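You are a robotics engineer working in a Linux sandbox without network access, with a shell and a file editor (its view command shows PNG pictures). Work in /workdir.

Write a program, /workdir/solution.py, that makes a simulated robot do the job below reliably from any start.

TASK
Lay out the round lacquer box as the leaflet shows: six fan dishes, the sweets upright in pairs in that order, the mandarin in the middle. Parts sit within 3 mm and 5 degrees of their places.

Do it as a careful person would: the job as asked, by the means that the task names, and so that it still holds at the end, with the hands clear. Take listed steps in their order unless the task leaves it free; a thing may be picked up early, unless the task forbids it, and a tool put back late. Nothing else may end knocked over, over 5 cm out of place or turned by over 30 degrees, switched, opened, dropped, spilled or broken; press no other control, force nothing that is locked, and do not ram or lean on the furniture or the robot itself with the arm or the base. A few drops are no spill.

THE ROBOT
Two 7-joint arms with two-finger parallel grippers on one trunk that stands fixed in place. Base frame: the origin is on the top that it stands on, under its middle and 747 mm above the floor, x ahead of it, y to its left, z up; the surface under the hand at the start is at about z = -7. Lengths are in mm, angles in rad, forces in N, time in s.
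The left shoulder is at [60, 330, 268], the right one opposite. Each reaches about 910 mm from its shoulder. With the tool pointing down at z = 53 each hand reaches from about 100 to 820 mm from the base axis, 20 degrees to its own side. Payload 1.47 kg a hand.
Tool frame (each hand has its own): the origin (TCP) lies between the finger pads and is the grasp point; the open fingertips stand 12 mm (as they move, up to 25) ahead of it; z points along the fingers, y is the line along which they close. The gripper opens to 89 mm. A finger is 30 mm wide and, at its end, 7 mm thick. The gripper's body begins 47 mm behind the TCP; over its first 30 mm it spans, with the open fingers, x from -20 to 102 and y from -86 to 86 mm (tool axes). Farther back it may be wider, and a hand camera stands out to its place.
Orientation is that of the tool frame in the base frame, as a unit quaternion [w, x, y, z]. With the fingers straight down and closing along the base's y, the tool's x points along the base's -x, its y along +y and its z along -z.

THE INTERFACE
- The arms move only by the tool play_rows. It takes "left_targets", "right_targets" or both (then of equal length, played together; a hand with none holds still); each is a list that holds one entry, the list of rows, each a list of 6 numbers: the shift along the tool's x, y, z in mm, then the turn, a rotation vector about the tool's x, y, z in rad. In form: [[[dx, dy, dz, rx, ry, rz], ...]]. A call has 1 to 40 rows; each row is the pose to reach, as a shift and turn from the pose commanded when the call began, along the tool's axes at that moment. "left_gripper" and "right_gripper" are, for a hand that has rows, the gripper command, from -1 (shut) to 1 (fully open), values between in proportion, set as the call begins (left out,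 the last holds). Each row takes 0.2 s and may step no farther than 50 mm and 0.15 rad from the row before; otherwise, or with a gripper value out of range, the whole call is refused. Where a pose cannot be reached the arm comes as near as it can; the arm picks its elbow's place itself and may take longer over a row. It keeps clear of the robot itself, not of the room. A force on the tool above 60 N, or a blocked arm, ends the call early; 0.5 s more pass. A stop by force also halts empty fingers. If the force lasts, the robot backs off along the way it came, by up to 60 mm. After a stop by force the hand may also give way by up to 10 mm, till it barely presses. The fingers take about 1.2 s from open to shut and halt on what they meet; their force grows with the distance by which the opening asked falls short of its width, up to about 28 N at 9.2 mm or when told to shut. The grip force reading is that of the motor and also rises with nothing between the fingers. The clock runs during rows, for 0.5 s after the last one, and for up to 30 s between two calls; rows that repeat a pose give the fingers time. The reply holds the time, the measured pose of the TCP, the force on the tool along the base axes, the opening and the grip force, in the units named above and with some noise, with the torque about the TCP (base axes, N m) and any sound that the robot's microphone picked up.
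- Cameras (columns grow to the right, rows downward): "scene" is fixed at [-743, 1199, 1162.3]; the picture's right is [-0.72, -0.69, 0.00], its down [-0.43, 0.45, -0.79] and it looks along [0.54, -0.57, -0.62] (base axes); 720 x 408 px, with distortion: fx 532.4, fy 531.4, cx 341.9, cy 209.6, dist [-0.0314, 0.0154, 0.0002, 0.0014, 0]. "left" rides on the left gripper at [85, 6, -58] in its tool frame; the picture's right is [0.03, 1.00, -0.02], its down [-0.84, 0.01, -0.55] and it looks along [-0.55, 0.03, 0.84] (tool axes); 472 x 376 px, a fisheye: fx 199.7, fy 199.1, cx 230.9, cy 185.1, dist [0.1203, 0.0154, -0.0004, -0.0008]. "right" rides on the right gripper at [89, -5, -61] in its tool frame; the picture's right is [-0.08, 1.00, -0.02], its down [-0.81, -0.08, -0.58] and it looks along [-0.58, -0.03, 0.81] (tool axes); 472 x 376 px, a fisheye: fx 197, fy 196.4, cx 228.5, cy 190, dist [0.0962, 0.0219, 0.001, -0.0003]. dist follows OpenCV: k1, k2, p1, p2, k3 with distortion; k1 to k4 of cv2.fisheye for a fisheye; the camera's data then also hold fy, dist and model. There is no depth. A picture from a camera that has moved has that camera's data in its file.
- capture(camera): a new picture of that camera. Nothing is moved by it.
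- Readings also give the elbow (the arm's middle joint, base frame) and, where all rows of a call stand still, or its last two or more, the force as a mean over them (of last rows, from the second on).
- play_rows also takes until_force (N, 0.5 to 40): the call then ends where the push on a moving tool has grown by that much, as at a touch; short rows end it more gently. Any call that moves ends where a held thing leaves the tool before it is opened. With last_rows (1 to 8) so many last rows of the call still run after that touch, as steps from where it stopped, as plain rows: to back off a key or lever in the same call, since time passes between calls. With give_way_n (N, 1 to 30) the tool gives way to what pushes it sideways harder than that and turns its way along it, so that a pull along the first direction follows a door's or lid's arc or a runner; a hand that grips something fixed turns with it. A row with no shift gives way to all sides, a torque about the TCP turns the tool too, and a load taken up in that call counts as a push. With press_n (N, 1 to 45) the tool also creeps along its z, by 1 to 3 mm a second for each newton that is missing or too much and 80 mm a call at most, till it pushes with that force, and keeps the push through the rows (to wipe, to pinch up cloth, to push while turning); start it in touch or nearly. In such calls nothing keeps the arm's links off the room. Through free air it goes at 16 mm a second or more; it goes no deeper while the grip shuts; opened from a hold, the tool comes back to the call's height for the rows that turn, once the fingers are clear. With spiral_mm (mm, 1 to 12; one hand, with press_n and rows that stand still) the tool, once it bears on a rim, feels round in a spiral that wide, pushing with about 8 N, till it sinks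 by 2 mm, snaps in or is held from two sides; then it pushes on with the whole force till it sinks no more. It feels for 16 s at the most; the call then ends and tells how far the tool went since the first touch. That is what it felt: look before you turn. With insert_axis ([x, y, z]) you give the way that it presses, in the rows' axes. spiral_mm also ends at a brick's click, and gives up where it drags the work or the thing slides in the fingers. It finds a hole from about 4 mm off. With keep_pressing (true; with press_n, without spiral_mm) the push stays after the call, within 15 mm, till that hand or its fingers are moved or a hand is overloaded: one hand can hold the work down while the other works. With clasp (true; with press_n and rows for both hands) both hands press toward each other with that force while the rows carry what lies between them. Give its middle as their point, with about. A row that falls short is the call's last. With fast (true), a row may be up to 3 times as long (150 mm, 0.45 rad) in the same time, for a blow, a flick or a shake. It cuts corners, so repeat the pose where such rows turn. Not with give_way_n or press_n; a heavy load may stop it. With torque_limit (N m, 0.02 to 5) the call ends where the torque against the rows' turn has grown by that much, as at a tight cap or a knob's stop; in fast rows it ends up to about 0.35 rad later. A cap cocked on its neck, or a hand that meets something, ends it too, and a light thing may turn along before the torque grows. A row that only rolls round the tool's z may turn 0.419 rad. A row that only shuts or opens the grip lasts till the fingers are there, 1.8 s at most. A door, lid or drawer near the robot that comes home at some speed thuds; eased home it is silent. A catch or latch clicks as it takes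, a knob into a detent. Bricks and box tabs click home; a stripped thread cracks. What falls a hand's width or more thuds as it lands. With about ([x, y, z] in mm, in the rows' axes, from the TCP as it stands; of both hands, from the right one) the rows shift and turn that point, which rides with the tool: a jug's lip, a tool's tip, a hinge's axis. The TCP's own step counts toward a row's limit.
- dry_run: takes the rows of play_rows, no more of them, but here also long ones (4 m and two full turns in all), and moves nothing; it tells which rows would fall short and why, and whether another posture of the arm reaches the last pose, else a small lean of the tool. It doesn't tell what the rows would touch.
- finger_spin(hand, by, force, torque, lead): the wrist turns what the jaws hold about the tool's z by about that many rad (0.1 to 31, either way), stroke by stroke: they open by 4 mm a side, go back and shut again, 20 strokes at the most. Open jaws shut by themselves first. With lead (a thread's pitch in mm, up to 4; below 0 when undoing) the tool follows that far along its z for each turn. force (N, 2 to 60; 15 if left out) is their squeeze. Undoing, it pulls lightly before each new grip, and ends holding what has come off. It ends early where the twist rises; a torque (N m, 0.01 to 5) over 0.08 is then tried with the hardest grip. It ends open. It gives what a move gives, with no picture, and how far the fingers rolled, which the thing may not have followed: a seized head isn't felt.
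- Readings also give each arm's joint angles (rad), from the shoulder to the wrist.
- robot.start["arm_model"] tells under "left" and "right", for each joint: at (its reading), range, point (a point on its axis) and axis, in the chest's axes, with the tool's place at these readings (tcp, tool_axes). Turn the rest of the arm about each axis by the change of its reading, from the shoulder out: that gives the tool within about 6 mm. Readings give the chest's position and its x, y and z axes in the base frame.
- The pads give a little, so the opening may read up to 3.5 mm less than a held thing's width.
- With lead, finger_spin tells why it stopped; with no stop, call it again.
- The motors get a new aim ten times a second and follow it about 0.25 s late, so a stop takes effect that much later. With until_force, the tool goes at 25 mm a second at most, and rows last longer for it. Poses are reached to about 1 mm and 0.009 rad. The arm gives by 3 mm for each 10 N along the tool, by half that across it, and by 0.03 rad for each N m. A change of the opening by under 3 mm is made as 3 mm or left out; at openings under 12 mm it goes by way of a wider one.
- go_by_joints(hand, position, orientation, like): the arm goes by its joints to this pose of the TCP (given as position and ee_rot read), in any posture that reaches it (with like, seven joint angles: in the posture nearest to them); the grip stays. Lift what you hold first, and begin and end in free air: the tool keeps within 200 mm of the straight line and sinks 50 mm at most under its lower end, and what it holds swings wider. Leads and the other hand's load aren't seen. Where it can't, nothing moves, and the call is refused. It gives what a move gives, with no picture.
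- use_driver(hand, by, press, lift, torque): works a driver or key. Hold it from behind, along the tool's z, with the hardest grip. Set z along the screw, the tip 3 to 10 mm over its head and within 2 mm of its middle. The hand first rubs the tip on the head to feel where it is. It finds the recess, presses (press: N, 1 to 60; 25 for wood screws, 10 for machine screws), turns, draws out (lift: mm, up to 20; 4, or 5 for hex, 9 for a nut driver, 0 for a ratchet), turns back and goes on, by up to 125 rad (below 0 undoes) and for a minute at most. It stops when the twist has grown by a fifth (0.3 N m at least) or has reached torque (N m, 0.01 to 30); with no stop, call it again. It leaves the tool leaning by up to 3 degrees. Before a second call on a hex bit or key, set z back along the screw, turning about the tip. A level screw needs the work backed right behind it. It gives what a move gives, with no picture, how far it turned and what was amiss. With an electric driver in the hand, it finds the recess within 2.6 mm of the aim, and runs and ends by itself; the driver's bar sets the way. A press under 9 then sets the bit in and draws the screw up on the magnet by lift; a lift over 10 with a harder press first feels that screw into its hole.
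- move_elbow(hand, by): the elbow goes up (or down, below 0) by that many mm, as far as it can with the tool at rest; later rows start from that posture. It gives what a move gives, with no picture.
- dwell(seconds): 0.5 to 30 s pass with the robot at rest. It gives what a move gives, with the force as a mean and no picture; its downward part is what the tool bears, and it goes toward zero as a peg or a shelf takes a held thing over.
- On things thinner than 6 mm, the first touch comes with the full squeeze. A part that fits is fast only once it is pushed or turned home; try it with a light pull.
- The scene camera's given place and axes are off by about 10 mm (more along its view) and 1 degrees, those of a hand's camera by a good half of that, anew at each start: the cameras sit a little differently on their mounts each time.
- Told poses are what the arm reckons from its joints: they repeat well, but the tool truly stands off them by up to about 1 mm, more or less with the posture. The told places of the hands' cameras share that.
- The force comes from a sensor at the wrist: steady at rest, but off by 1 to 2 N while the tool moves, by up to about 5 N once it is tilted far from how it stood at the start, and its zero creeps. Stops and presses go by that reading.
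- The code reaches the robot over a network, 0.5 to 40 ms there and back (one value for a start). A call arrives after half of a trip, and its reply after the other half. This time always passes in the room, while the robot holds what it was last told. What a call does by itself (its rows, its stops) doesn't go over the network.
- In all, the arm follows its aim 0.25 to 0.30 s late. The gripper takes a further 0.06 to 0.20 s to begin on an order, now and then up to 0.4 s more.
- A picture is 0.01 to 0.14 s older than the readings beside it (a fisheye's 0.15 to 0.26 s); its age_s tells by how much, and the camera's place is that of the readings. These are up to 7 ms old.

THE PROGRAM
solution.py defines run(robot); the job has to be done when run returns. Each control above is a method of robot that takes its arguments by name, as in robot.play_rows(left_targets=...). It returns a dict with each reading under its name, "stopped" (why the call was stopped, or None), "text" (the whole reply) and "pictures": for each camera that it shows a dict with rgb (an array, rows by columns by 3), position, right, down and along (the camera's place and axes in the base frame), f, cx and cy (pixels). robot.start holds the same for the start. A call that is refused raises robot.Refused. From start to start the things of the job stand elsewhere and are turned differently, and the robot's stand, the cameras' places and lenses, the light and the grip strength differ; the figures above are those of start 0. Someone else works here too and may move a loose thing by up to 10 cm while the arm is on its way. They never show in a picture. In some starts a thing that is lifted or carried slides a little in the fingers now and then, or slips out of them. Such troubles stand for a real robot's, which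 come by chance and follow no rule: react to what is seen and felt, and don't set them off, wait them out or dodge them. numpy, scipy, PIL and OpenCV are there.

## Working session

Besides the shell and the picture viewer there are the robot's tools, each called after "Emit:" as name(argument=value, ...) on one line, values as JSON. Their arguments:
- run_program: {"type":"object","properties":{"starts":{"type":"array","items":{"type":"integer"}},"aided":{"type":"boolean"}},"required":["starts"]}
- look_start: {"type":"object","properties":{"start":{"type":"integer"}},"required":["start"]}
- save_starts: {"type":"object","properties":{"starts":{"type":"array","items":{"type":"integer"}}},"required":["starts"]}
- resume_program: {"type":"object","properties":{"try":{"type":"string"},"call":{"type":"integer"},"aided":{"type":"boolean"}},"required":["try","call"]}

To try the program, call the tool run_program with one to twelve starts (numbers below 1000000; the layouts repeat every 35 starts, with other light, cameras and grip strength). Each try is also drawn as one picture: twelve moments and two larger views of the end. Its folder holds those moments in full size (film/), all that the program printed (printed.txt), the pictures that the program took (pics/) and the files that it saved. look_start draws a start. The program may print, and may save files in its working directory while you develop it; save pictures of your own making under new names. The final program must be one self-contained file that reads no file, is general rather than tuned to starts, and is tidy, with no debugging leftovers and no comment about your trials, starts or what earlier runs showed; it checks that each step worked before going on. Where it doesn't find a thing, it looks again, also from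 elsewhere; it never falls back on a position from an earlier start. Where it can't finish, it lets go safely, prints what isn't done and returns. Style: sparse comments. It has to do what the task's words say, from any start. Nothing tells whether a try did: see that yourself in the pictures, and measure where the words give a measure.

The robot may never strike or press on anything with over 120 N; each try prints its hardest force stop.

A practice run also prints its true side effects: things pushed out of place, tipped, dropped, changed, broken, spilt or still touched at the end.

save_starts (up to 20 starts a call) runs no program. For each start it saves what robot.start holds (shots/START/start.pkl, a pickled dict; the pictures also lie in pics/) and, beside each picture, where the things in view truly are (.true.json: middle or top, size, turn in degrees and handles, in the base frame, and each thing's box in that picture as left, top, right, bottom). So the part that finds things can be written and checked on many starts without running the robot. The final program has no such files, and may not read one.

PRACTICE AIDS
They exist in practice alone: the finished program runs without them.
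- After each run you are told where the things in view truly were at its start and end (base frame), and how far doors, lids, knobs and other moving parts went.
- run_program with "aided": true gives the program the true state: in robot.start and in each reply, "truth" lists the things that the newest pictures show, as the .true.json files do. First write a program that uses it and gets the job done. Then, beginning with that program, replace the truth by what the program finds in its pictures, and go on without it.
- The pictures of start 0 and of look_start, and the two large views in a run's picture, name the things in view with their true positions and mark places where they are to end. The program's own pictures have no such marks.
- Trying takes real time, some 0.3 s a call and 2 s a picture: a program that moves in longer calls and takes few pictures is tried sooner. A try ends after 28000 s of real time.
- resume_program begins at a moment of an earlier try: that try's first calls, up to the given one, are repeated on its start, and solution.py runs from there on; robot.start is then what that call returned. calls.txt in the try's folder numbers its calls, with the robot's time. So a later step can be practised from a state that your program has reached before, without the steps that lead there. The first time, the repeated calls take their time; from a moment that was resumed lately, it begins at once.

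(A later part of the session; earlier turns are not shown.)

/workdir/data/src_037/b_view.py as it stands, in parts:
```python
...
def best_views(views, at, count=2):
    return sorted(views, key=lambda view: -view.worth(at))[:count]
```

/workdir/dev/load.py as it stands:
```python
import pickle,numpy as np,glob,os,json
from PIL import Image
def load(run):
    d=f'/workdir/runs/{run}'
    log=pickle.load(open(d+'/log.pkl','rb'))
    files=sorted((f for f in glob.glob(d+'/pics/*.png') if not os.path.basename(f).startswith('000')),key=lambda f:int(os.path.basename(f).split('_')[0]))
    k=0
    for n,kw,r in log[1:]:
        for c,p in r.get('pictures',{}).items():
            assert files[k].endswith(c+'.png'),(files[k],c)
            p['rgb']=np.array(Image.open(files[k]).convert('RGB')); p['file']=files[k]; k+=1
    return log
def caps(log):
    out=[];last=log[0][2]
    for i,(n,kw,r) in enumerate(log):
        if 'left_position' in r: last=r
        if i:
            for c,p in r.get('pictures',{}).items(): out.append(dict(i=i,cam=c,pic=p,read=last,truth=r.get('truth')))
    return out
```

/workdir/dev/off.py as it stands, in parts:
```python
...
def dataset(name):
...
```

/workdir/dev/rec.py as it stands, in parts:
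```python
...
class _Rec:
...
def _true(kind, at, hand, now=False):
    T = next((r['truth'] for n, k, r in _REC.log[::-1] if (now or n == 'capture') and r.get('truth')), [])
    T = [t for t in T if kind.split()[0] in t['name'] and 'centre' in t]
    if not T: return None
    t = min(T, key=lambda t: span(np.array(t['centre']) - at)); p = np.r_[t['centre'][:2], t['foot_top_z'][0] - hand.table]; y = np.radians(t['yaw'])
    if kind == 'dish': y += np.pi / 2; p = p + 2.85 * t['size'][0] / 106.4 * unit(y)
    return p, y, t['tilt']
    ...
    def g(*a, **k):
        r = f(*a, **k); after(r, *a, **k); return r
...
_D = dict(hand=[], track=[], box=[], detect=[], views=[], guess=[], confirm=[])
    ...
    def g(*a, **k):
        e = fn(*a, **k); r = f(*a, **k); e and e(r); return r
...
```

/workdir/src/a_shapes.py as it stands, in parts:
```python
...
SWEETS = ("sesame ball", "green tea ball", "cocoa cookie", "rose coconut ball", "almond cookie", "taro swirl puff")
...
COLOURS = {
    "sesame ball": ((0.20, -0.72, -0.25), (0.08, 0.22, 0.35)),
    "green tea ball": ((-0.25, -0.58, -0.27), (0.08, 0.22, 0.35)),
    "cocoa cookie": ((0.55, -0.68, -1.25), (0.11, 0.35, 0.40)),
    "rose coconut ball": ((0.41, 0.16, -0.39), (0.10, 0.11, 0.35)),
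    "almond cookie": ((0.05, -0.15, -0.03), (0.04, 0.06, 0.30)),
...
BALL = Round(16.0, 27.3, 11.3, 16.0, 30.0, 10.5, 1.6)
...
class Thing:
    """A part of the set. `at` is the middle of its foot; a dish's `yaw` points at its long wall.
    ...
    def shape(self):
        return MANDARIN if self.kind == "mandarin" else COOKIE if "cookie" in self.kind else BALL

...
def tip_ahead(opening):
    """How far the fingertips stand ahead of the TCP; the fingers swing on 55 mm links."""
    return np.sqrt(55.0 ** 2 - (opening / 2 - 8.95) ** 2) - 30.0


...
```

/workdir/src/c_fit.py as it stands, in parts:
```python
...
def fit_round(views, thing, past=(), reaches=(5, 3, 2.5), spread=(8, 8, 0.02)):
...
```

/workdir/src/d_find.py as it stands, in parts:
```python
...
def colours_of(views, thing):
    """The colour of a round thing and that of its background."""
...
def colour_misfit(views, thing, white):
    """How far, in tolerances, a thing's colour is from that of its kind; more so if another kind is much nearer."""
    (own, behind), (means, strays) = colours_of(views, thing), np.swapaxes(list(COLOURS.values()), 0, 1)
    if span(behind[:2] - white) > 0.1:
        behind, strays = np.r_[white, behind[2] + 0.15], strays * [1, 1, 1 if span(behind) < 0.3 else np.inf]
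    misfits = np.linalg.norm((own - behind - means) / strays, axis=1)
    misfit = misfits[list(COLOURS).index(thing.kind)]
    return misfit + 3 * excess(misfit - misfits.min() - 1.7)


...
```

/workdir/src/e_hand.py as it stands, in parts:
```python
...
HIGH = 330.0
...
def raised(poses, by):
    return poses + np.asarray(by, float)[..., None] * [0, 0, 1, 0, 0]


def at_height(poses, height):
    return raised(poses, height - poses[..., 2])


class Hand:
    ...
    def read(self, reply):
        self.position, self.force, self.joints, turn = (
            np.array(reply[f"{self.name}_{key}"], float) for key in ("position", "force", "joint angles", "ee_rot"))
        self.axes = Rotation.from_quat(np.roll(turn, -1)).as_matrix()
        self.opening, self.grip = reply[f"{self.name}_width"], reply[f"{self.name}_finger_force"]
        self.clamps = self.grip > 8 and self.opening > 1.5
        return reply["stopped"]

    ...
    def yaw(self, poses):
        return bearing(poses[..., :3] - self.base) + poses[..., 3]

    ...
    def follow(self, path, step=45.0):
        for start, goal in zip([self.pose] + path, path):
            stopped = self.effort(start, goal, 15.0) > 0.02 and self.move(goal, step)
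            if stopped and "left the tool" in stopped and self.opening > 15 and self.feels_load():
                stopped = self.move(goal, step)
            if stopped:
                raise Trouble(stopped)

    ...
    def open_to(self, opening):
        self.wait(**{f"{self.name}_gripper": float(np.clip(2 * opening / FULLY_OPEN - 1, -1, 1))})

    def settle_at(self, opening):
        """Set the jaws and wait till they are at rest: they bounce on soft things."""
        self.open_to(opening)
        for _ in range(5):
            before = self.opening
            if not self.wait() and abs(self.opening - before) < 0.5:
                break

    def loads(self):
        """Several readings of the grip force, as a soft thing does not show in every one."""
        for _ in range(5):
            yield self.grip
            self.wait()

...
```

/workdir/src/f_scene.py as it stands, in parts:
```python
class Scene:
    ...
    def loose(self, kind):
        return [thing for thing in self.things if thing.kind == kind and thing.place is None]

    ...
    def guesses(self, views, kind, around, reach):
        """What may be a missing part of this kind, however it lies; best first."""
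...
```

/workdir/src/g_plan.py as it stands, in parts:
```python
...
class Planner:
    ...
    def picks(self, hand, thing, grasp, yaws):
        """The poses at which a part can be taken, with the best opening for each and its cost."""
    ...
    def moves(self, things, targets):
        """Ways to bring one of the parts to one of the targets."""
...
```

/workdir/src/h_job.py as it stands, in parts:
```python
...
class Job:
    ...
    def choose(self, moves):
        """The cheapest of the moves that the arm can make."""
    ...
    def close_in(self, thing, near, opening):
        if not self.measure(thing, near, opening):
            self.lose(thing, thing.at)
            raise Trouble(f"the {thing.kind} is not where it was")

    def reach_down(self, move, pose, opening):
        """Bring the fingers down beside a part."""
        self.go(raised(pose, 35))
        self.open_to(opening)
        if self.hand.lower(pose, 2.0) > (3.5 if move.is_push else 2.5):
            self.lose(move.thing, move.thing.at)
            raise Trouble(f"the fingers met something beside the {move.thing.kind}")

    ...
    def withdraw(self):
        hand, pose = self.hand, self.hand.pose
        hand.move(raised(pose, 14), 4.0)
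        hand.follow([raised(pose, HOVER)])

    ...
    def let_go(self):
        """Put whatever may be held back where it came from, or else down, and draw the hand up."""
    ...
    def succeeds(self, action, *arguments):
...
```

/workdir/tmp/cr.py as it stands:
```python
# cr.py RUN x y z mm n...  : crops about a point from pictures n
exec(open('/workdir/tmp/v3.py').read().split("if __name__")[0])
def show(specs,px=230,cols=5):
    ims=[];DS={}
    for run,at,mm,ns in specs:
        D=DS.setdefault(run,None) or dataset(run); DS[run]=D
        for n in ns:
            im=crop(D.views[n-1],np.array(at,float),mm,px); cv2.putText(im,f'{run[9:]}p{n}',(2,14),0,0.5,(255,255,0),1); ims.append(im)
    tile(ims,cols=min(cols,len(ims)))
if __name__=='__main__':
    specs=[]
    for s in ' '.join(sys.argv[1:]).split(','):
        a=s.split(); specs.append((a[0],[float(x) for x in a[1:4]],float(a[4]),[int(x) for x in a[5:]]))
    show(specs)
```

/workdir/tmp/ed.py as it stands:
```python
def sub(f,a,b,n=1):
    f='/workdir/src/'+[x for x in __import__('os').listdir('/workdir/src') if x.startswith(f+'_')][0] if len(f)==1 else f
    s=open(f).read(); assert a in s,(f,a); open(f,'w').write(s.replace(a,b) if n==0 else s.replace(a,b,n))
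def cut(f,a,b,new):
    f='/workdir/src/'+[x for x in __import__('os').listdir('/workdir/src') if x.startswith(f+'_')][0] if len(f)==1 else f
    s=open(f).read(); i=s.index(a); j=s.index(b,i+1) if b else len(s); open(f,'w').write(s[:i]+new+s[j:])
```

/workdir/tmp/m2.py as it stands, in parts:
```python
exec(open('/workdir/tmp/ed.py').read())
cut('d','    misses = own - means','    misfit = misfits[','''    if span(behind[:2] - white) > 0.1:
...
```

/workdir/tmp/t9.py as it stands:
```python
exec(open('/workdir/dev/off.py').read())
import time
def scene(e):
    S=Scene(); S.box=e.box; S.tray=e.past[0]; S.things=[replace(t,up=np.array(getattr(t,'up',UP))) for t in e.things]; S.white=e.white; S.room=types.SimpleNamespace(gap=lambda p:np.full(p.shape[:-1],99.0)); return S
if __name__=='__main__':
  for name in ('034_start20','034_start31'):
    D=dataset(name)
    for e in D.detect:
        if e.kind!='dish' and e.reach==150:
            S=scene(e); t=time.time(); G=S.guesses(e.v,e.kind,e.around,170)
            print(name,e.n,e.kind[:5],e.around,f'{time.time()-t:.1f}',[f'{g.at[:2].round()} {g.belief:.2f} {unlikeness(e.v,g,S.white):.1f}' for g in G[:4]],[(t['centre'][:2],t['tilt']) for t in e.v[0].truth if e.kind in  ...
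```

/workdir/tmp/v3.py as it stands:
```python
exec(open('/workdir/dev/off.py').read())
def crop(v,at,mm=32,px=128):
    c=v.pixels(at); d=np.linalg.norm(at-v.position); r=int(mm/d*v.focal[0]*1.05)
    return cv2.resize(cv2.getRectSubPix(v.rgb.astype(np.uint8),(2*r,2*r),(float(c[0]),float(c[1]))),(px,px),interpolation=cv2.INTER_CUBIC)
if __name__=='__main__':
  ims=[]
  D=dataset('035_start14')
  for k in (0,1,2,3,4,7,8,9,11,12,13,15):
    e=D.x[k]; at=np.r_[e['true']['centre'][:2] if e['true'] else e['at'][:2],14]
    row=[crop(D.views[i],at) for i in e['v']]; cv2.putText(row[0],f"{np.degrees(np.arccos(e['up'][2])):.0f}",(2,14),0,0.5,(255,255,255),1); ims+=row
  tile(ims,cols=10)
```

```bash
cd /workdir && ls -t tmp/e*.py | head -3; cat $(ls -t tmp/e[0-9]*.py | head -1); sed -n '45,$p' src/a_shapes.py
```

```text
tmp/e17.py
tmp/e16.py
tmp/ed10.py
def _lay(self):
    for hand in self.hands: hand.follow([at_height(hand.pose, HIGH), hand.rest])
    any(self.succeeds(self.prepare, a) for a in range(3))
    S = self.scene; k0 = int(S.box.at[0] / 10); _D['x'] = X = []
    PR = [(None, 2.0), (1.5, 2.0), (4.0, 2.0), (None, 1.2), (2.1, 1.2), (0.6, 2.7)]
    for i, t in enumerate([t for kind in SWEETS for t in S.loose(kind)]):
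        pre, q = PR[(i + i // 6 + k0) % 6]
        try:
            m = self.choose([m for m in self.planner.moves([t], [replace(t)]) if m.grasp.tilt < 0.3 and m.opening > m.grasp.width + 7])
            h = self.hand; self.close_in(t, m.pick, m.opening)
            (pick,), (opening,), _ = self.planner.picks(h, t, m.grasp, np.array([h.yaw(m.pick)]))
            self.reach_down(m, pick, opening); w = m.grasp.width
            for rep in range(9):
                n = len(_REC.log)
                if pre is not None: h.open_to(w + pre)
                h.settle_at(w - q)
                a = _true(t.kind, t.at, h, True)
                h.follow([raised(pick, 25)], 30.0)
                b = _true(t.kind, t.at, h, True); up = h.position[2] - h.table - pick[2]
                h.follow([raised(pick, 0.7)], 15.0)
                seq = [(round(r[h.name + '_width'] - w, 1), r[h.name + '_finger_force'], 'left the' in (r['stopped'] or '')) for _, _, r in _REC.log[n:]]
                X.append(dict(kind=t.kind, i=i, rep=rep, pre=pre, q=q, seq=seq, rise=a and b and b[0][2] - a[0][2] - up))
                h.open_to(opening)
                if any(s[2] or s[1] > 5 for s in seq) and rep >= 2: break
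            self.withdraw()
        except Trouble as e: X.append(dict(kind=t.kind, i=i, err=str(e))); h.open_to(50); self.let_go()
Job.lay_out = _lay
def _score(): return ''
_p2 = print
def print(*a): a[0].startswith('Not done') or _p2(*a)

# The brightness of a cookie's cracked top varies by more percent than this, that of its underside by less.
ROUGHNESS = {"cocoa cookie": 3.4, "almond cookie": 1.4}

SIXTH = np.pi / 3
UP = np.array([0.0, 0.0, 1.0])


class Trouble(Exception):
    """A step did not work out."""


def unit(angle):
    angle = np.asarray(angle, float)
    return np.stack([np.cos(angle), np.sin(angle), np.zeros_like(angle)], -1)


def turned(points, angle):
    x, y, z = np.moveaxis(np.asarray(points, float), -1, 0)
    c, s = np.cos(angle), np.sin(angle)
    return np.stack(np.broadcast_arrays(c * x - s * y, s * x + c * y, z), -1)


def bearing(offset):
    return np.arctan2(offset[..., 1], offset[..., 0])


def span(offset):
    return np.hypot(offset[..., 0], offset[..., 1])


def wrapped(angle, period=2 * np.pi):
    return (angle + period / 2) % period - period / 2


def excess(value):
    return np.maximum(value, 0)


def normalised(vectors):
    return vectors / (np.linalg.norm(vectors, axis=-1, keepdims=True) + 1e-12)


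def lattice(*axes):
    return np.stack(np.meshgrid(*axes, indexing="ij"), -1).astype(float)


def leaning(up):
    """The shortest turn that takes the vertical to `up`."""
    return cv2.Rodrigues(np.arctan2(span(up), up[2]) * unit(bearing(up) + np.pi / 2))[0]


CIRCLE = unit(np.linspace(0, 2 * np.pi, 72, endpoint=False))


@dataclass(frozen=True)
class Round:
    """Looks like a cylinder about the height `waist`, its edges rounded by `fillet`.

    It is `width` wide to fingers that reach down to `grip_height`.
    """
    radius: float
    height: float
    waist: float
    fillet: float
    width: float
    grip_height: float
    squeeze: float

    def reach(self, along):
        """How far it extends from its middle, in a direction with this component along its axis."""
        core, across = self.height - self.waist - self.fillet, np.sqrt(excess(1 - along ** 2))
        touch = np.maximum(along, (core - self.waist) / self.fillet)
        return ((self.radius - self.fillet) * across + core * np.abs(along)
                + self.fillet * (touch * along + np.sqrt(excess(1 - touch ** 2)) * across))


BALL = Round(16.0, 27.3, 11.3, 16.0, 30.0, 10.5, 1.6)
COOKIE = Round(15.3, 16.4, 8.2, 2.5, 32.0, 8.6, 1.6)
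MANDARIN = Round(26.5, 47.0, 23.5, 23.5, 53.0, 17.0, 4.0)
BALL_AT_RIM = 25.2


def dish_distance(points):
    """Signed level distance from a dish's outer faces, for unscaled points in its own frame."""
    x, y = points[..., 0] + DISH_MIDDLE, np.abs(points[..., 1])
    radius = np.hypot(x, y)
    side = y * np.cos(SIXTH / 2) - x * np.sin(SIXTH / 2) + DISH_SIDE
    return np.maximum(np.maximum(radius - DISH_OUTER, DISH_INNER - radius), side)


def dish_rim():
    """Points along the middle of the top of a dish's walls, with their outward normals."""
    half = DISH_WALL / 2
    points, normals = [], []
    for radius, sign, count in ((DISH_OUTER - half, 1, 31), (DISH_INNER + half, -1, 14)):
        end = SIXTH / 2 - (DISH_SIDE + half + 3) / radius
        out = unit(np.linspace(-end, end, count))
        points.append(radius * out)
        normals.append(sign * out)
    for sign in (1, -1):
        out = unit(sign * (SIXTH / 2 + np.pi / 2))
        along = np.linspace(DISH_INNER + 5, DISH_OUTER - 5, 19)[:, None]
        points.append(along * unit(sign * SIXTH / 2) - (DISH_SIDE + half) * out)
        normals.append(np.tile(out, (19, 1)))
    return np.concatenate(points) + [-DISH_MIDDLE, 0, DISH_HEIGHT], np.concatenate(normals)


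RIM_POINTS, RIM_NORMALS = dish_rim()


@dataclass(eq=False)
class Thing:
    """A part of the set. `at` is the middle of its foot; a dish's `yaw` points at its long wall.

    One that has fallen may also be tipped about its `middle`, so that its axis is `up`.
    """
    kind: str
    at: np.ndarray
    scale: float
    yaw: float = 0.0
    place: tuple = None
    belief: float = 1.0
    corrections: int = 0
    up: np.ndarray = field(default_factory=UP.copy)

    @property
    def extent(self):
        return 65.0 if self.kind == "dish" else self.shape.radius * self.scale

    @property
    def shape(self):
        return MANDARIN if self.kind == "mandarin" else COOKIE if "cookie" in self.kind else BALL

    @property
    def middle(self):
        return self.at + self.scale * (DISH_HEIGHT if self.kind == "dish" else self.shape.waist) * UP

    @property
    def tipped(self):
        return self.up[2] < 1

    @property
    def lowest(self):
        return self.at[2] if self.kind == "dish" else self.middle[2] - self.scale * self.shape.reach(-self.up[2])

    def tip(self, points):
        """Where points of the upright part are as it lies."""
        return self.middle + (points - self.middle) @ leaning(self.up).T

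    def distance(self, points):
        if self.tipped:
            points = self.middle + (points - self.middle) @ leaning(self.up)
        local = turned(points - self.at, -self.yaw) / self.scale
        z = local[..., 2]
        if self.kind == "dish":
            level = dish_distance(local)
            cavity = np.minimum(-level - DISH_WALL, z - DISH_FLOOR)
            gap = np.maximum(np.maximum(level, z - DISH_HEIGHT), cavity)
        else:
            shape = self.shape
            gap = np.hypot(excess(span(local) - shape.radius + shape.fillet),
                           excess(z - shape.height + shape.fillet)) - shape.fillet
        return self.scale * np.maximum(gap, -z)


@dataclass(eq=False)
class Box:
    """`at` is the middle of its foot; `yaw` points at the place of the first dish."""
    at: np.ndarray
    yaw: float
    scale: float
    extent = 130.0

    def place(self, key):
        """The part that belongs at a place: (cell,) is a dish, (cell, side) a sweet, () the mandarin."""
        if not key:
            return Thing("mandarin", self.at + self.scale * BOX_FLOOR * UP, self.scale, 0.0, key)
        yaw = self.yaw + key[0] * SIXTH
        if len(key) == 1:
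            at = DISH_MIDDLE * unit(yaw) + BOX_FLOOR * UP
            return Thing("dish", self.at + self.scale * at, self.scale, yaw, key)
        yaw += key[1] * PAIR_ANGLE
        at = PAIR_RADIUS * unit(yaw) + (BOX_FLOOR + DISH_FLOOR) * UP
        return Thing(SWEETS[key[0]], self.at + self.scale * at, self.scale, yaw, key)

    def distance(self, points):
        local = (points - self.at) / self.scale
        walls = np.minimum(np.abs(span(local) - RING_BEAD), np.abs(span(local) - RIM_BEAD + 1)) - 3.3
        return self.scale * np.maximum(walls, local[..., 2] - BOX_HEIGHT)


@dataclass(eq=False)
class Tray:
    at: np.ndarray
    yaw: float
    scale: float
    half_size: np.ndarray
    extent = 200.0

    def level_gap(self, points):
        return (np.abs(turned(points - self.at, -self.yaw)[..., :2]) - self.half_size).max(-1)

    def distance(self, points):
        return np.maximum(np.abs(self.level_gap(points) + 3.5) - 3.5, points[..., 2] - TRAY_HEIGHT * self.scale)


def nearest_gap(bodies, points, cap=30.0):
    gap = np.full(points.shape[:-1], cap)
    for body in bodies:
        near = span(points - body.at) < cap + body.extent
        gap[near] = np.minimum(gap[near], body.distance(points[near]))
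    return gap


def stand_gap(points, side=0):
    """Distance from the arms' columns and foot plates, the mast, and the shoulder of the arm not on `side`."""
    x, y, z = np.moveaxis(points, -1, 0)
    column = np.hypot(x - 60, np.abs(y) - 330) - 62 - (y * side < 0) * np.clip(z - 130, 0, 48)
    plate = np.maximum(np.maximum(np.abs(x - 55) - 87, np.abs(np.abs(y) - 330) - 65), z - 10)
    return np.minimum(np.minimum(column, plate), np.hypot(x, y) - 52)


def tip_ahead(opening):
    """How far the fingertips stand ahead of the TCP; the fingers swing on 55 mm links."""
    return np.sqrt(55.0 ** 2 - (opening / 2 - 8.95) ** 2) - 30.0


def gripper_parts(opening):
    """The gripper as convex clouds of points in the tool frame: both fingers, their links, the body."""
    tip, half = tip_ahead(opening), opening / 2
    ends, faces = [-PLATE_HALF, PLATE_HALF], [half, half + PLATE_THICK]
    finger = [lattice(np.linspace(*ends, 17), faces, [tip]),
              lattice(ends, np.linspace(*faces, 4), tip - np.array([0, 2, 4, 6, 8, 11, 15, 20, 28, 40])),
              lattice(np.linspace(-RIB_HALF, RIB_HALF, 5), half + np.linspace(9, RIB_THICK, 3), [tip - RIB_START]),
              lattice([-RIB_HALF, 0, RIB_HALF], [half + RIB_THICK], tip - np.array([14, 20, 30, 40]))]
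    link = [lattice([-17, 17], [half - 2, half + 22], [tip - 40]), lattice([-17, 17], [15, 62], [-65, -80])]
    body = [lattice([-20, 22], np.linspace(-55, 55, 7), [-47, -77])]
    finger, link, body = (np.concatenate([grid.reshape(-1, 3) for grid in part]) for part in (finger, link, body))
    return [finger, finger * [1, -1, 1], link, link * [1, -1, 1], body]


def hand_bulk(opening):
    """Points on all of the hand but its fingers, with the camera and the wrist."""
    knuckles = lattice([-20, 20], np.array([-1, 1]) * (62 + 0.27 * opening), [-47, -77])
    camera = lattice([45, 68, 102], [-25, 0, 25], [-47, -75])
    wrist = 52 * CIRCLE[::6] + np.array([-95, -150, -210, -270])[:, None, None] * UP
    return np.concatenate([part.reshape(-1, 3) for part in gripper_parts(opening)[2:] + [knuckles, camera, wrist]])
```

```bash
cd /workdir && cat > tmp/e18.py <<'E'
def _lay(self):
    for hand in self.hands: hand.follow([at_height(hand.pose, HIGH), hand.rest])
    any(self.succeeds(self.prepare, a) for a in range(3))
    S = self.scene; _D['x'] = X = []
    for i, t in enumerate([t for kind in SWEETS for t in S.loose(kind) if t.shape is BALL]):
        hh = (18.8, 16.3)[i % 2]
        try:
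            for q in ((3.6, 4.4, 5.2, 6.0, 6.8, 7.6) if i % 2 == 0 else (2.2, 3.0, 3.8, 4.6, 5.4)):
                m = self.choose([m for m in self.planner.moves([t], [replace(t)]) if m.grasp.tilt == 0 and m.opening > m.grasp.width + 7])
                h = self.hand; self.close_in(t, m.pick, m.opening); w = m.grasp.width
                (pick,), (opening,), _ = self.planner.picks(h, t, m.grasp, np.array([h.yaw(m.pick)]))
                pick = at_height(pick, t.at[2] + hh * t.scale + tip_ahead(w - q))
                self.reach_down(m, pick, opening)
                n = len(_REC.log)
                h.open_to(w - q + 3.8); h.settle_at(w - q); list(h.loads())
                a = _true(t.kind, t.at, h, True)
                h.follow([raised(pick, 8)], 30.0); list(h.loads())
                b = _true(t.kind, t.at, h, True); up = h.position[2] - h.table - pick[2]
                h.follow([raised(pick, 0.7)], 15.0)
                seq = [(round(r[h.name + '_width'] - w, 1), r[h.name + '_finger_force'], 'left the' in (r['stopped'] or '')) for _, _, r in _REC.log[n:] if h.name + '_width' in r]
                X.append(dict(kind=t.kind, i=i, hh=hh, q=q, seq=seq, rise=a and b and b[0][2] - a[0][2] - up))
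                h.open_to(opening); self.withdraw()
                if np.mean([s[1] for s in seq[-5:-1]]) > 0.45: break
        except Trouble as e: X.append(dict(kind=t.kind, i=i, err=str(e))); h.open_to(50); self.let_go()
Job.lay_out = _lay
def _score(): return ''
_p2 = print
def print(*a): a[0].startswith('Not done') or _p2(*a)
E
./mk tmp/e18.py; grep -n "def _true" -A14 dev/rec.py
```

```text
2345 solution.py
21:def _true(kind, at, hand, now=False):
22-    T = next((r['truth'] for n, k, r in _REC.log[::-1] if (now or n == 'capture') and r.get('truth')), [])
23-    T = [t for t in T if kind.split()[0] in t['name'] and 'centre' in t]
24-    if not T: return None
25-    t = min(T, key=lambda t: span(np.array(t['centre']) - at)); p = np.r_[t['centre'][:2], t['foot_top_z'][0] - hand.table]; y = np.radians(t['yaw'])
26-    if kind == 'dish': y += np.pi / 2; p = p + 2.85 * t['size'][0] / 106.4 * unit(y)
27-    return p, y, t['tilt']
28-def _err(th, hand):
29-    kind = getattr(th, 'kind', 'lacquer'); t = _true(kind, th.at, hand)
30-    if t is None or kind != 'lacquer' and span(t[0] - th.at) > 25: return ''
31-    y = f' {np.degrees(wrapped(th.yaw - t[1], SIXTH if kind == "lacquer" else 2 * np.pi)):.1f}deg' if kind in ('dish', 'lacquer') else ''
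32-    return f'E{th.at - t[0]}{y}' + (f' TILT{t[2]}' if t[2] else '')
33-def _wrap(owner, name, after):
34-    f = owner[name] if isinstance(owner, dict) else getattr(owner, name)
35-    def g(*a, **k):
```

Emit:
run_program(starts=[8,13,27], aided=true)

```text
start 8: the program ran to its end; ended at 808 s after 607 calls; force stops 0; side effects: none; picture: runs/041_start8/film.png
truly, at the start (base frame, mm): round lacquer box middle [345.0, -173.0, 0.0], turned -104.0 degrees; fan dish middle [141.0, 1.0, 2.0], turned -41.0 degrees; fan dish middle [203.0, 257.0, 2.0], turned 31.0 degrees; fan dish middle [299.0, 24.0, 2.0], turned -162.0 degrees; fan dish middle [330.0, 183.0, 2.0], turned -65.0 degrees; fan dish middle [416.0, 89.0, 2.0], turned -16.0 degrees; fan dish middle [536.0, 142.0, 2.0], turned 172.0 degrees; sesame ball middle [396.0, -346.0, 8.0], turned -159.0 degrees; sesame ball middle [316.0, -377.0, 8.0], turned 149.0 degrees; green tea ball middle [254.0, -440.0, 8.0], turned -112.0 degrees; green tea ball middle [307.0, -503.0, 8.0], turned 34.0 degrees; cocoa cookie middle [318.0, -442.0, 3.0], turned 76.0 degrees; cocoa cookie middle [440.0, -397.0, 3.0], turned -112.0 degrees; rose coconut ball middle [391.0, -418.0, 8.0], turned -56.0 degrees; rose coconut ball middle [414.0, -459.0, 8.0], turned -131.0 degrees; almond cookie middle [360.0, -491.0, 3.0], turned -131.0 degrees
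truly, at the end (base frame, mm): round lacquer box middle [346.0, -173.0, 0.0], turned -104.0 degrees; fan dish middle [141.0, 1.0, 2.0], turned -41.0 degrees; fan dish middle [203.0, 257.0, 2.0], turned 31.0 degrees; fan dish middle [299.0, 24.0, 2.0], turned -162.0 degrees; fan dish middle [330.0, 183.0, 2.0], turned -65.0 degrees; fan dish middle [416.0, 89.0, 2.0], turned -16.0 degrees; fan dish middle [536.0, 142.0, 2.0], turned 172.0 degrees; sesame ball middle [395.0, -345.0, 8.0], turned -160.0 degrees; sesame ball middle [316.0, -380.0, 8.0], turned 149.0 degrees; green tea ball middle [252.0, -439.0, 8.0], turned -111.0 degrees; green tea ball middle [308.0, -502.0, 8.0], turned 35.0 degrees; cocoa cookie middle [318.0, -442.0, 3.0], turned 76.0 degrees; cocoa cookie middle [440.0, -397.0, 3.0], turned -112.0 degrees; rose coconut ball middle [392.0, -418.0, 8.0], turned -56.0 degrees; rose coconut ball middle [413.0, -459.0, 8.0], turned -133.0 degrees; almond cookie middle [360.0, -491.0, 3.0], turned -131.0 degrees

calls 608 pics 43 real 540 s, robot 520 s

start 13: the program ran to its end; ended at 758 s after 578 calls; force stops 0; side effects: none; picture: runs/041_start13/film.png
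truly, at the start (base frame, mm): round lacquer box middle [276.0, -326.0, 8.0], turned 92.0 degrees; fan dish middle [163.0, -90.0, 10.0], turned -122.0 degrees; fan dish middle [203.0, 93.0, 10.0], turned -85.0 degrees; fan dish middle [329.0, -60.0, 10.0], turned -91.0 degrees; fan dish middle [582.0, -2.0, 10.0], turned -57.0 degrees; fan dish middle [426.0, -119.0, 10.0], turned -97.0 degrees; fan dish middle [331.0, 53.0, 10.0], turned 159.0 degrees; sesame ball middle [243.0, -673.0, 16.0], turned 68.0 degrees; sesame ball middle [265.0, -551.0, 16.0], turned -105.0 degrees; green tea ball middle [197.0, -517.0, 16.0], turned 11.0 degrees; green tea ball middle [161.0, -661.0, 16.0], turned 154.0 degrees; cocoa cookie middle [289.0, -670.0, 11.0], turned 127.0 degrees; cocoa cookie middle [346.0, -657.0, 11.0], turned -72.0 degrees; rose coconut ball middle [311.0, -533.0, 16.0], turned -25.0 degrees; rose coconut ball middle [293.0, -623.0, 16.0], turned 68.0 degrees; almond cookie middle [179.0, -604.0, 11.0], turned -11.0 degrees
truly, at the end (base frame, mm): round lacquer box middle [276.0, -326.0, 8.0], turned 92.0 degrees; fan dish middle [163.0, -90.0, 10.0], turned -122.0 degrees; fan dish middle [203.0, 93.0, 10.0], turned -85.0 degrees; fan dish middle [329.0, -60.0, 10.0], turned -91.0 degrees; fan dish middle [582.0, -2.0, 10.0], turned -57.0 degrees; fan dish middle [426.0, -119.0, 10.0], turned -97.0 degrees; fan dish middle [331.0, 53.0, 10.0], turned 159.0 degrees; sesame ball middle [242.0, -673.0, 16.0], turned 72.0 degrees; sesame ball middle [266.0, -552.0, 16.0], turned -105.0 degrees; green tea ball middle [197.0, -517.0, 16.0], turned 12.0 degrees; green tea ball middle [160.0, -661.0, 16.0], turned 157.0 degrees; cocoa cookie middle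 [288.0, -671.0, 11.0], turned 127.0 degrees; cocoa cookie middle [345.0, -657.0, 11.0], turned -72.0 degrees; rose coconut ball middle [310.0, -534.0, 16.0], turned -24.0 degrees; rose coconut ball middle [293.0, -623.0, 16.0], turned 71.0 degrees; almond cookie middle [178.0, -604.0, 11.0], turned -11.0 degrees

calls 579 pics 42 real 517 s, robot 499 s

start 27: the program ran to its end; ended at 1186 s after 906 calls; force stops 0; side effects: none; picture: runs/041_start27/film.png
truly, at the start (base frame, mm): round lacquer box middle [353.0, 92.0, 9.0], turned -94.0 degrees; fan dish middle [150.0, 204.0, 10.0], turned -173.0 degrees; fan dish middle [278.0, 514.0, 10.0], turned 72.0 degrees; fan dish middle [247.0, 286.0, 10.0], turned -105.0 degrees; fan dish middle [393.0, 441.0, 10.0], turned -102.0 degrees; fan dish middle [402.0, 306.0, 10.0], turned 95.0 degrees; fan dish middle [527.0, 429.0, 10.0], turned -78.0 degrees; sesame ball middle [469.0, -98.0, 17.0], turned -20.0 degrees; sesame ball middle [286.0, -230.0, 17.0], turned -54.0 degrees; green tea ball middle [382.0, -117.0, 17.0], turned 130.0 degrees; green tea ball middle [354.0, -230.0, 17.0], turned 44.0 degrees; cocoa cookie middle [312.0, -171.0, 12.0], turned 46.0 degrees; cocoa cookie middle [453.0, -155.0, 12.0], turned 102.0 degrees; rose coconut ball middle [265.0, -162.0, 17.0], turned -170.0 degrees; rose coconut ball middle [373.0, -171.0, 17.0], turned 167.0 degrees; almond cookie middle [409.0, -246.0, 12.0], turned 43.0 degrees
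truly, at the end (base frame, mm): round lacquer box middle [353.0, 92.0, 9.0], turned -94.0 degrees; fan dish middle [150.0, 204.0, 10.0], turned -173.0 degrees; fan dish middle [278.0, 514.0, 10.0], turned 72.0 degrees; fan dish middle [247.0, 286.0, 10.0], turned -105.0 degrees; fan dish middle [393.0, 441.0, 10.0], turned -102.0 degrees; fan dish middle [402.0, 306.0, 10.0], turned 95.0 degrees; fan dish middle [527.0, 429.0, 10.0], turned -78.0 degrees; sesame ball middle [468.0, -99.0, 17.0], turned -15.0 degrees; sesame ball middle [283.0, -231.0, 17.0], turned -45.0 degrees; green tea ball middle [379.0, -117.0, 17.0], turned 135.0 degrees; green tea ball middle [353.0, -230.0, 17.0], turned 45.0 degrees; cocoa cookie middle [312.0, -171.0, 12.0], turned 46.0 degrees; cocoa cookie middle [453.0, -155.0, 12.0], turned 102.0 degrees; rose coconut ball middle [265.0, -161.0, 17.0], turned -165.0 degrees; rose coconut ball middle [373.0, -170.0, 17.0], turned 166.0 degrees; almond cookie middle [409.0, -246.0, 12.0], turned 43.0 degrees

calls 907 pics 56 real 809 s, robot 784 s
```

```bash
cd /workdir && ./mk >/dev/null; python - <<'E'
import pickle,numpy as np
for s in (8,13,27):
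    X=pickle.load(open(f'runs/041_start{s}/data.pkl','rb'))['x']
    last=None
    for x in sorted(X,key=lambda x:(x['i']%2,x['i'])):
        if x['i']!=last: print('\n',s,x['kind'][:3],x.get('hh'),end=': '); last=x['i']
        if 'err' in x: print(x['err'],end=''); continue
        q=x['seq']; print(f"{x['q']} {np.mean([a[1] for a in q[-12:-7]]):.2f}>{np.mean([a[1] for a in q[-5:-1]]):.2f}"+'!'*any(a[2] for a in q)+(f" r{x['rise']:.0f}" if x['rise'] is not None else ''),end=' | ')
E
```

```text
 8 ses 18.8: 3.6 0.08>0.05 r-8 | 4.4 0.10>0.03 r-8 | 5.2 0.58>0.05 r-8 | 6.0 0.94>0.75 r1 | 
 8 gre 18.8: 3.6 0.08>0.08 r-8 | 4.4 0.06>0.05 r-8 | 5.2 0.44>0.05 r-7 | 6.0 0.84>0.55 r0 | 
 8 ros 18.8: 3.6 0.08>0.03 r-8 | 4.4 0.50>0.03 r-8 | 5.2 0.52>0.08 r-8 | 6.0 0.48>0.08 r-7 | 6.8 1.08>1.05 r-1 | 
 8 tar 18.8: 3.6 0.06>0.08 | 4.4 0.08>0.05 | 5.2 0.56>0.05 | 6.0 0.92>0.95 | 
 8 ses 16.3: 2.2 0.62>0.75 r1 | 
 8 gre 16.3: 2.2 0.52>0.08 r-8 | 3.0 0.90>1.05 r0 | 
 8 ros 16.3: 2.2 0.64>0.60 r1 | 
 8 tar None: no grasp is in reach
 13 ses 18.8: 3.6 0.06>0.08 r-7 | 4.4 0.44>0.00 r-8 | 5.2 0.66>0.05 r-8 | 6.0 2.14>1.88 r0 | 
 13 gre 18.8: 3.6 0.04>0.03 r-8 | 4.4 0.44>0.03 r-8 | stopped in row 3 (right hand): the held thing left the tool; the commanded pose is now the measured one
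 13 ros 18.8: 3.6 0.06>0.03 r-8 | 4.4 0.18>0.08 r-8 | 5.2 3.10>3.50 r0 | 
 13 tar 18.8: 3.6 0.06>0.05 | 4.4 0.08>0.15 | 5.2 0.48>0.05 | 6.0 2.88>3.00! | 
 13 ses 16.3: 2.2 0.64>0.05 r-7 | stopped in row 3 (right hand): the held thing left the tool; the commanded pose is now the measured one
 13 gre 16.3: 2.2 1.56>1.20 r0 | 
 13 ros 16.3: 2.2 2.04>1.98! r1 | 
 13 tar 16.3: 2.2 0.46>0.08 | 3.0 3.80>3.85 | 
 27 ses 18.8: 3.6 0.08>0.08 r-8 | 4.4 0.04>0.00 r-7 | 5.2 0.54>0.05 r-8 | 6.0 0.78>0.05 r-8 | 6.8 1.26>0.10 r-8 | 7.6 1.28>0.05! r-9 | 
 27 gre 18.8: 3.6 0.08>0.05 r-8 | 4.4 0.80>0.00 r-8 | 5.2 0.40>0.03 r-8 | 6.0 0.70>0.05 r-8 | stopped in row 3 (right hand): the held thing left the tool; the commanded pose is now the measured one
 27 ros 18.8: 3.6 0.08>0.08 r-8 | 4.4 0.32>0.03 r-8 | 5.2 0.44>0.10 r-8 | 6.0 1.62>0.08 r-8 | stopped in row 3 (right hand): the held thing left the tool; the commanded pose is now the measured one
 27 tar 18.8: 3.6 0.06>0.05 | 4.4 0.52>0.08 | 5.2 0.26>0.08 | 6.0 0.82>0.08 | 6.8 1.36>0.03 | 7.6 1.72>0.05 | 
 27 ses 16.3: 2.2 0.68>0.08 r-8 | 3.0 0.40>0.05! r-9 | 3.8 1.06>0.05! r-9 | stopped in row 2 (right hand): the held thing left the tool; the commanded pose is now the measured one
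 27 gre 16.3: 2.2 0.52>0.03 r-8 | 3.0 0.70>0.10 r-8 | 3.8 1.40>0.05 r-8 | 4.6 1.10>0.03 r-9 | stopped in row 4 (right hand): the held thing left the tool; the commanded pose is now the measured one
 27 ros 16.3: 2.2 0.70>0.05 r-8 | stopped in row 4 (right hand): the held thing left the tool; the commanded pose is now the measured one
 27 tar 16.3: 2.2 0.56>1.08 | 
```

```bash
cd /workdir && G="CONFIRM" ./sb 040_start73 1610 4600 | grep -E "\[2[5-9][0-9] -2[0-3][0-9]" | cut -c1-110; G=GUESS W=200 ./sb 040_start73 1610 4600 | grep "almon \[35" | cut -c1-150; python tmp/cr.py 040_start73 275 -220 25 60 266 267 268 269 270 271 272, 040_start73 193 -456 15 60 285 286 287
```

```text
1653/p245 CONFIRM almon True [273 -216 19] None lean90 s0.54 2.01 true None
1792/p272 CONFIRM almon False [272 -216 40] None lean52 s0.41 10 true None
2038/p321 CONFIRM almon False [268 -218 20] None lean129 s0.32 5.95 true None
2220/p375 CONFIRM almon False [272 -205 6.6] None lean90 s0.45 11 true None
2245/p382 CONFIRM almon False [273 -217 23] None lean65 s0.42 15 true None
2452/p442 CONFIRM almon True [275 -220 19] None lean90 s0.57 1.52 true None
2579/p467 CONFIRM almon False [259 -211 6.6] None lean103 s0.35 8.07 true None
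2845/p521 CONFIRM almon False [274 -219 26] None lean77 s0.38 17 true None
3090/p570 CONFIRM almon False [267 -206 18] None lean90 s0.34 7.10 true None
3318/p631 CONFIRM almon False [266 -217 13] None lean129 s0.38 8.31 true None
3525/p693 CONFIRM almon False [273 -217 23] None lean116 s0.40 18 true None
3739/p755 CONFIRM almon False [260 -210 10] None lean103 s0.27 7.91 true None
3957/p821 CONFIRM almon True [275 -220 19] None lean90 s0.54 1.30 true None
4078/p846 CONFIRM almon True [275 -220 19] None lean90 s0.55 1.55 true None
4116/p855 CONFIRM almon False [276 -217 23] None lean116 s0.38 20 true None
4353/p921 CONFIRM almon True [278 -220 19] None lean90 s0.64 0.52 true None
4406/p935 CONFIRM almon True [281 -220 19] None lean90 s0.52 2.26 true None
1634/p240 GUESS almon [355 -261 -1.1] ['[266 -210 12]0.74', '[380 -208 12]0.48', '[341 -376 12]0.69', '[408 -238 12]0.54']
1753/p267 GUESS almon [354 -261 -1.] ['[264 -210 12]0.65', '[345 -367 12]0.65', '[373 -158 12]0.66', '[297 -352 12]0.75']
2004/p316 GUESS almon [355 -262 -1.2] ['[266 -216 12]0.67', '[466 -264 12]0.57', '[429 -188 12]0.59', '[460 -224 12]0.49']
2163/p360 GUESS almon [357 -263 -0.5] ['[459 -225 12]0.89', '[375 -158 12]0.87', '[273 -201 12]0.92', '[193 -459 4.3]0.94']
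2227/p377 GUESS almon [356 -263 -0.4] ['[263 -212 12]0.64', '[338 -366 12]0.85', '[465 -261 12]0.54', '[428 -186 12]0.53']
2375/p420 GUESS almon [355 -262 -0.3] ['[454 -228 12]0.90', '[378 -159 12]0.85', '[417 -353 12]0.84', '[193 -460 4.3]0.92']
2434/p437 GUESS almon [356 -263 -0.4] ['[266 -214 12]0.69', '[411 -241 12]0.59', '[483 -145 -0.]0.63', '[323 -206 12]0.66']
2560/p462 GUESS almon [355 -261 -0.3] ['[266 -213 12]0.69', '[412 -240 12]0.56', '[518 -215 0.]0.55', '[461 -222 12]0.49']
2807/p516 GUESS almon [356 -263 -0.4] ['[264 -210 12]0.68', '[342 -378 12]0.84', '[411 -241 12]0.60', '[323 -268 8.1]0.69']
3052/p565 GUESS almon [355 -263 -0.] ['[264 -208 12]0.69', '[384 -210 12]0.60', '[345 -367 12]0.69', '[323 -265 8.1]0.71']
3213/p609 GUESS almon [355 -262 0.] ['[459 -226 12]0.92', '[764 -542 0.]0.80', '[379 -162 12]0.92', '[194 -458 4.3]0.94']
3284/p626 GUESS almon [357 -262 -0.6] ['[267 -214 12]0.62', '[347 -368 12]0.78', '[385 -211 12]0.45', '[429 -187 12]0.49']
3444/p671 GUESS almon [356 -262 -0.1] ['[458 -228 12]0.89', '[379 -159 12]0.91', '[415 -243 12]0.99', '[418 -353 12]0.79']
3507/p688 GUESS almon [357 -263 -1.] ['[263 -212 12]0.69', '[340 -378 12]0.72', '[241 -268 12]0.55', '[438 -330 12]0.67']
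3664/p733 GUESS almon [355 -263 -0.2] ['[379 -159 12]0.86', '[339 -153 12]0.94', '[194 -457 4.3]0.93', '[547 -256 -0.]0.66']
3721/p750 GUESS almon [356 -263 -0.5] ['[264 -210 12]0.65', '[343 -367 12]0.67', '[411 -240 12]0.64', '[464 -262 12]0.51']
3860/p793 GUESS almon [355 -262 -0.3] ['[414 -243 12]0.97', '[340 -156 12]0.92', '[437 -321 12]0.99', '[381 -163 12]0.86']
3922/p811 GUESS almon [357 -262 -0.5] ['[346 -371 12]0.71', '[267 -214 12]0.70', '[412 -241 12]0.60', '[524 -221 0.]0.73']
4059/p841 GUESS almon [356 -262 -0.6] ['[267 -214 12]0.72', '[429 -187 12]0.64', '[412 -241 12]0.60', '[298 -352 12]0.67']
4101/p850 GUESS almon [357 -262 -0.3] ['[268 -209 12]0.69', '[461 -223 12]0.55', '[375 -157 12]0.80', '[474 -262 12]0.61']
4244/p893 GUESS almon [356 -263 -0.3] ['[459 -225 12]0.94', '[424 -184 12]0.88', '[377 -158 12]0.86', '[762 -538 0.]0.79']
4318/p911 GUESS almon [357 -262 -1.] ['[302 -194 12]0.81', '[266 -216 12]0.57', '[460 -222 12]0.49', '[471 -262 12]0.46']
4372/p925 GUESS almon [356 -262 -0.5] ['[412 -241 12]0.56', '[276 -214 12]0.60', '[475 -262 12]0.56', '[298 -352 12]0.71']
4509/p949 GUESS almon [357 -262 -1.5] ['[298 -188 12]0.58', '[411 -240 12]0.56', '[339 -367 12]0.64', '[296 -351 12]0.64']
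4556/p959 GUESS almon [357 -262 -1.9] ['[383 -210 12]0.54', '[345 -375 12]0.74', '[280 -224 12]0.92', '[411 -239 12]0.59']
```

View /workdir/tmp/b.png

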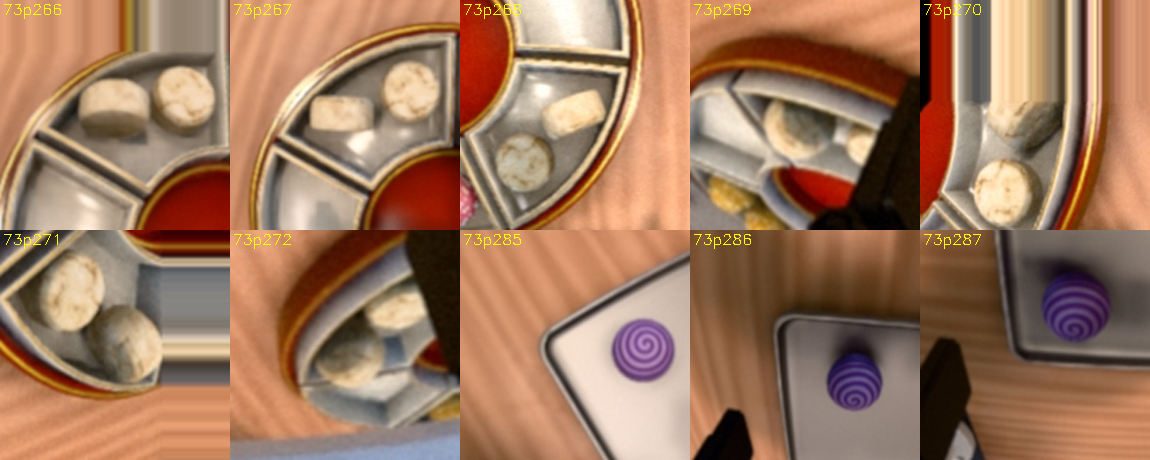

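```bash
cd /workdir && grep -l "lie_" tmp/u*.py | xargs grep -l "dump"; cat $(grep -l "lie_" tmp/u*.py | xargs grep -l "dump" | head -1); sed -n '/confirm/p;/guesses/p' dev/rec.py | cut -c1-420; sed -n '/^def dataset/,/^def runs/p' dev/off.py
```

```text
tmp/u5.py
tmp/u7.py
exec(open('/workdir/tmp/t9.py').read().split("if __name__")[0])
from multiprocessing import Pool
def work(name):
    cv2.setNumThreads(1); D=dataset(name); out=[]
    for e in D.confirm:
        g=e.was
        if g.kind=='dish': continue
        S=scene(e); V=e.v; eye=e.eye
        past, sight = S.bodies(g.at, None, 130), (eye - g.middle) / (eye - g.middle)[2]
        G=[g]+[replace(g, at=g.at + (h - g.at[2]) * sight, up=UP) for h in range(0, 46, 5)]
        t,sh=lie_of_round(V,G,past,S.floor)
        T=[x for v in V for x in v.truth or [] if g.kind in x['name'] and 'centre' in x]; T=min(T,key=lambda x:span(np.array(x['centre'])-t.at),default=None)
        if T and span(np.array(T['centre'])-t.at)>12: T=None
        cols=[colour_misfit([v],t,S.white) for v in V]; oth=min(colour_misfit(V[:1],replace(t,kind=k),S.white) for k in SWEETS if k!=t.kind)
        out.append(dict(run=name,n=e.n,kind=g.kind,t=vars(t),sh=sh,T=T,table=V[0].hand.table,cols=cols,oth=oth,con=[contrast([v],t) for v in V],top=fit_round(V[:1],replace(t,up=UP),past)[1],floor=S.floor(t.at),inbox=S.in_box(t.at),tray=S.tray_gap(t.at)<0,gb=g.belief,gap=nearest_gap(past,t.middle[None])[0]))
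        drop(V)
    return out
if __name__=='__main__':
    with Pool(2) as p: R=sum(p.map(work,runs(*sys.argv[1:]),1),[])
    pickle.dump(R,open('tmp/conf.pkl','wb')); print(len(R))
_D = dict(hand=[], track=[], box=[], detect=[], views=[], guess=[], confirm=[])
    e = dict(_scn(s, V), was=_d(g), eye=eye, true=_tt(g.kind, g.at)); _D['confirm'].append(e); n = len(s.things)
_before(Scene, 'confirm', _cf)
_before(Scene, 'guesses', lambda s, V, kind, around, reach: _D['guess'].append(dict(_scn(s, V), kind=kind, around=around, reach=reach)) or (lambda r: _note('GUESS', kind[:5], around, [f'{g.at}{g.belief:.2f}' for g in r[:4]])))
def dataset(name):
    D=pickle.load(open(f'/workdir/data/{name}.pkl' if os.path.exists(f'/workdir/data/{name}.pkl') else f'/workdir/runs/{name}/data.pkl','rb')); L=load(name); H={n:types.SimpleNamespace(**h) for n,h in D['hands'].items()}; V=[]
    for v in D['views']:
        h=H[v['hand']]; h.opening=v['opening']; r=L[v['i']][2]; w=LView(r['pictures'][h.name],h); w.raw=r['pictures'][h.name]['rgb']; del w.rgb; w.truth=r.get('truth'); w.i=v['i']; V.append(w)
    for k in('hand','track','box','detect','guess','confirm'):
        for e in D.setdefault(k,[]):
            e['n']=e['v'][0]+1; e['v']=[V[i] for i in e['v']]
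            for f in('was','now','box'):
                if f in e: e[f]=obj(e[f])
            for f in('past','things','held'):
                if f in e: e[f]=[obj(x) for x in e[f]]
        D[k]=[types.SimpleNamespace(**e) for e in D[k]]
    D['views']=V; D['log']=L; D['hands']=H
    return types.SimpleNamespace(**D)
def overlay(v,pts,crop=None,zoom=3,colors=((0,255,0),(255,0,255),(0,200,255)),mask=True):
    im=v.rgb*(0.6+0.4*v.unhidden[...,None]) if mask else v.rgb
    im=cv2.resize(im,None,fx=zoom,fy=zoom,interpolation=cv2.INTER_CUBIC); P=[]
    for p,c in zip(pts,colors):
        q=(v.pixels(p)+0.5)*zoom-0.5; P.append(q)
        for x,y in q: cv2.circle(im,(int(round(x)),int(round(y))),1,c,-1)
    if crop:
        c=(P[0].min(0)+P[0].max(0))/2; w,h=crop if isinstance(crop,tuple) else (crop,crop)
        im=cv2.getRectSubPix(np.clip(im,0,255).astype(np.uint8),(w,h),(float(c[0]),float(c[1])))
    return im
def sil(t,v): return t.at+silhouette(t,v)[0] if t.kind!='dish' else t.at+t.scale*turned(RIM_POINTS,t.yaw)
def runs(*a): return sorted(f for x in a for f in os.listdir('/workdir/runs') if f==x or f.startswith(x) and '_' not in x)
```

```bash
cd /workdir && cp -r src data/src_040 && python - <<'E'
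exec(open('tmp/ed.py').read())
sub('d','''    """How far, in tolerances, a thing's colour is from that of its kind; more so if another kind is much nearer."""''','''    """How far, in tolerances, a thing's colour is from that of its kind; more so if another sweet's is much nearer."""''')
sub('d','misfits.min() - 1.7','misfits[:len(SWEETS)].min() - 1.7')
E
./mk; cat > tmp/u17.py <<'E'
exec(open('/workdir/tmp/t9.py').read().split("if __name__")[0])
D=dataset('040_start79')
at=np.array([363,-380,4.])
for e in D.guess[:5]:
    S=scene(e); S.room=types.SimpleNamespace(gap=lambda p:np.full(p.shape[:-1],50.))
    t=fit_round(e.v,Thing('sesame ball',at,S.box.scale))[0]; bv=best_views(e.v,t.at)
    own,behind=colours_of(bv,t); m,s=np.swapaxes(list(COLOURS.values()),0,1)
    print(e.n,e.kind,own-behind,np.linalg.norm((own-behind-m)/s,axis=1),colour_misfit(bv,t,S.white),[g.at[:2] for g in S.guesses(e.v,'sesame ball',e.around,e.reach)[:3]])
E
python tmp/u17.py
```

```text
2317 solution.py
24 dish [-0.    0.   -0.04] [4.19 4.12 6.18 4.48 2.87 5.59 4.77] 4.192040735510255 [array([361.71, 102.32]), array([ 304.6, -218.1]), array([327.09, -60.85])]
32 dish [0. 0. 0.] [4.18 4.16 6.21 4.49 2.8  5.63 4.76] 228.0143745742319 [array([364.02, 102.7 ]), array([ 306.27, -218.57]), array([387.55, 102.44])]
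40 dish [0. 0. 0.] [4.18 4.16 6.21 4.49 2.8  5.63 4.76] 228.0143745742319 [array([325.03,  15.73]), array([332.02, -58.09]), array([ 357.06, -136.68])]
48 dish [0. 0. 0.] [4.18 4.16 6.21 4.49 2.8  5.63 4.76] 228.0143745742319 [array([ 280.28, -212.32]), array([ 241.84, -215.14]), array([ 70.93, -16.96])]
62 dish [0. 0. 0.] [4.18 4.16 6.21 4.49 2.8  5.63 4.76] 228.0143745742319 [array([ 306.95, -219.45]), array([ 354.77, -165.99])]
```

```bash
cd /workdir && sed -i "s/for e in D.guess\[:5\]:/for e in [e for e in D.guess if e.kind!='dish'][:5]:/" tmp/u17.py && python tmp/u17.py
```

```text
127 sesame ball [ 0.24 -1.79 -0.44] [ 4.92  8.23  4.71 17.82 27.78 18.1   2.46] 4.920954273082743 [array([ 253.5, -390.9]), array([ 273.85, -354.65]), array([ 363.04, -382.89])]
144 sesame ball [ 0.26 -2.06 -0.45] [ 6.17  9.29  5.15 20.25 32.31 20.18  2.68] 6.167794118746851 [array([ 321.13, -500.34]), array([ 208.58, -407.17]), array([ 163.56, -325.47])]
144 cocoa cookie [ 0.26 -2.06 -0.45] [ 6.17  9.29  5.15 20.25 32.31 20.18  2.68] 6.167794118746851 [array([ 321.13, -500.34]), array([ 208.58, -407.17]), array([ 163.56, -325.47])]
168 sesame ball [0. 0. 0.] [4.18 4.16 6.21 4.49 2.8  5.63 4.76] 228.0143745742319 [array([459.9 , -91.21]), array([ 294.29, -130.19]), array([332.55, -57.5 ])]
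185 sesame ball [ 0.27 -2.17 -0.55] [ 6.69  9.71  5.28 21.22 34.1  20.99  2.9 ] 6.686574046926471 [array([ 381.7 , -222.41]), array([ 237.95, -385.11]), array([ 386.13, -320.11])]
```

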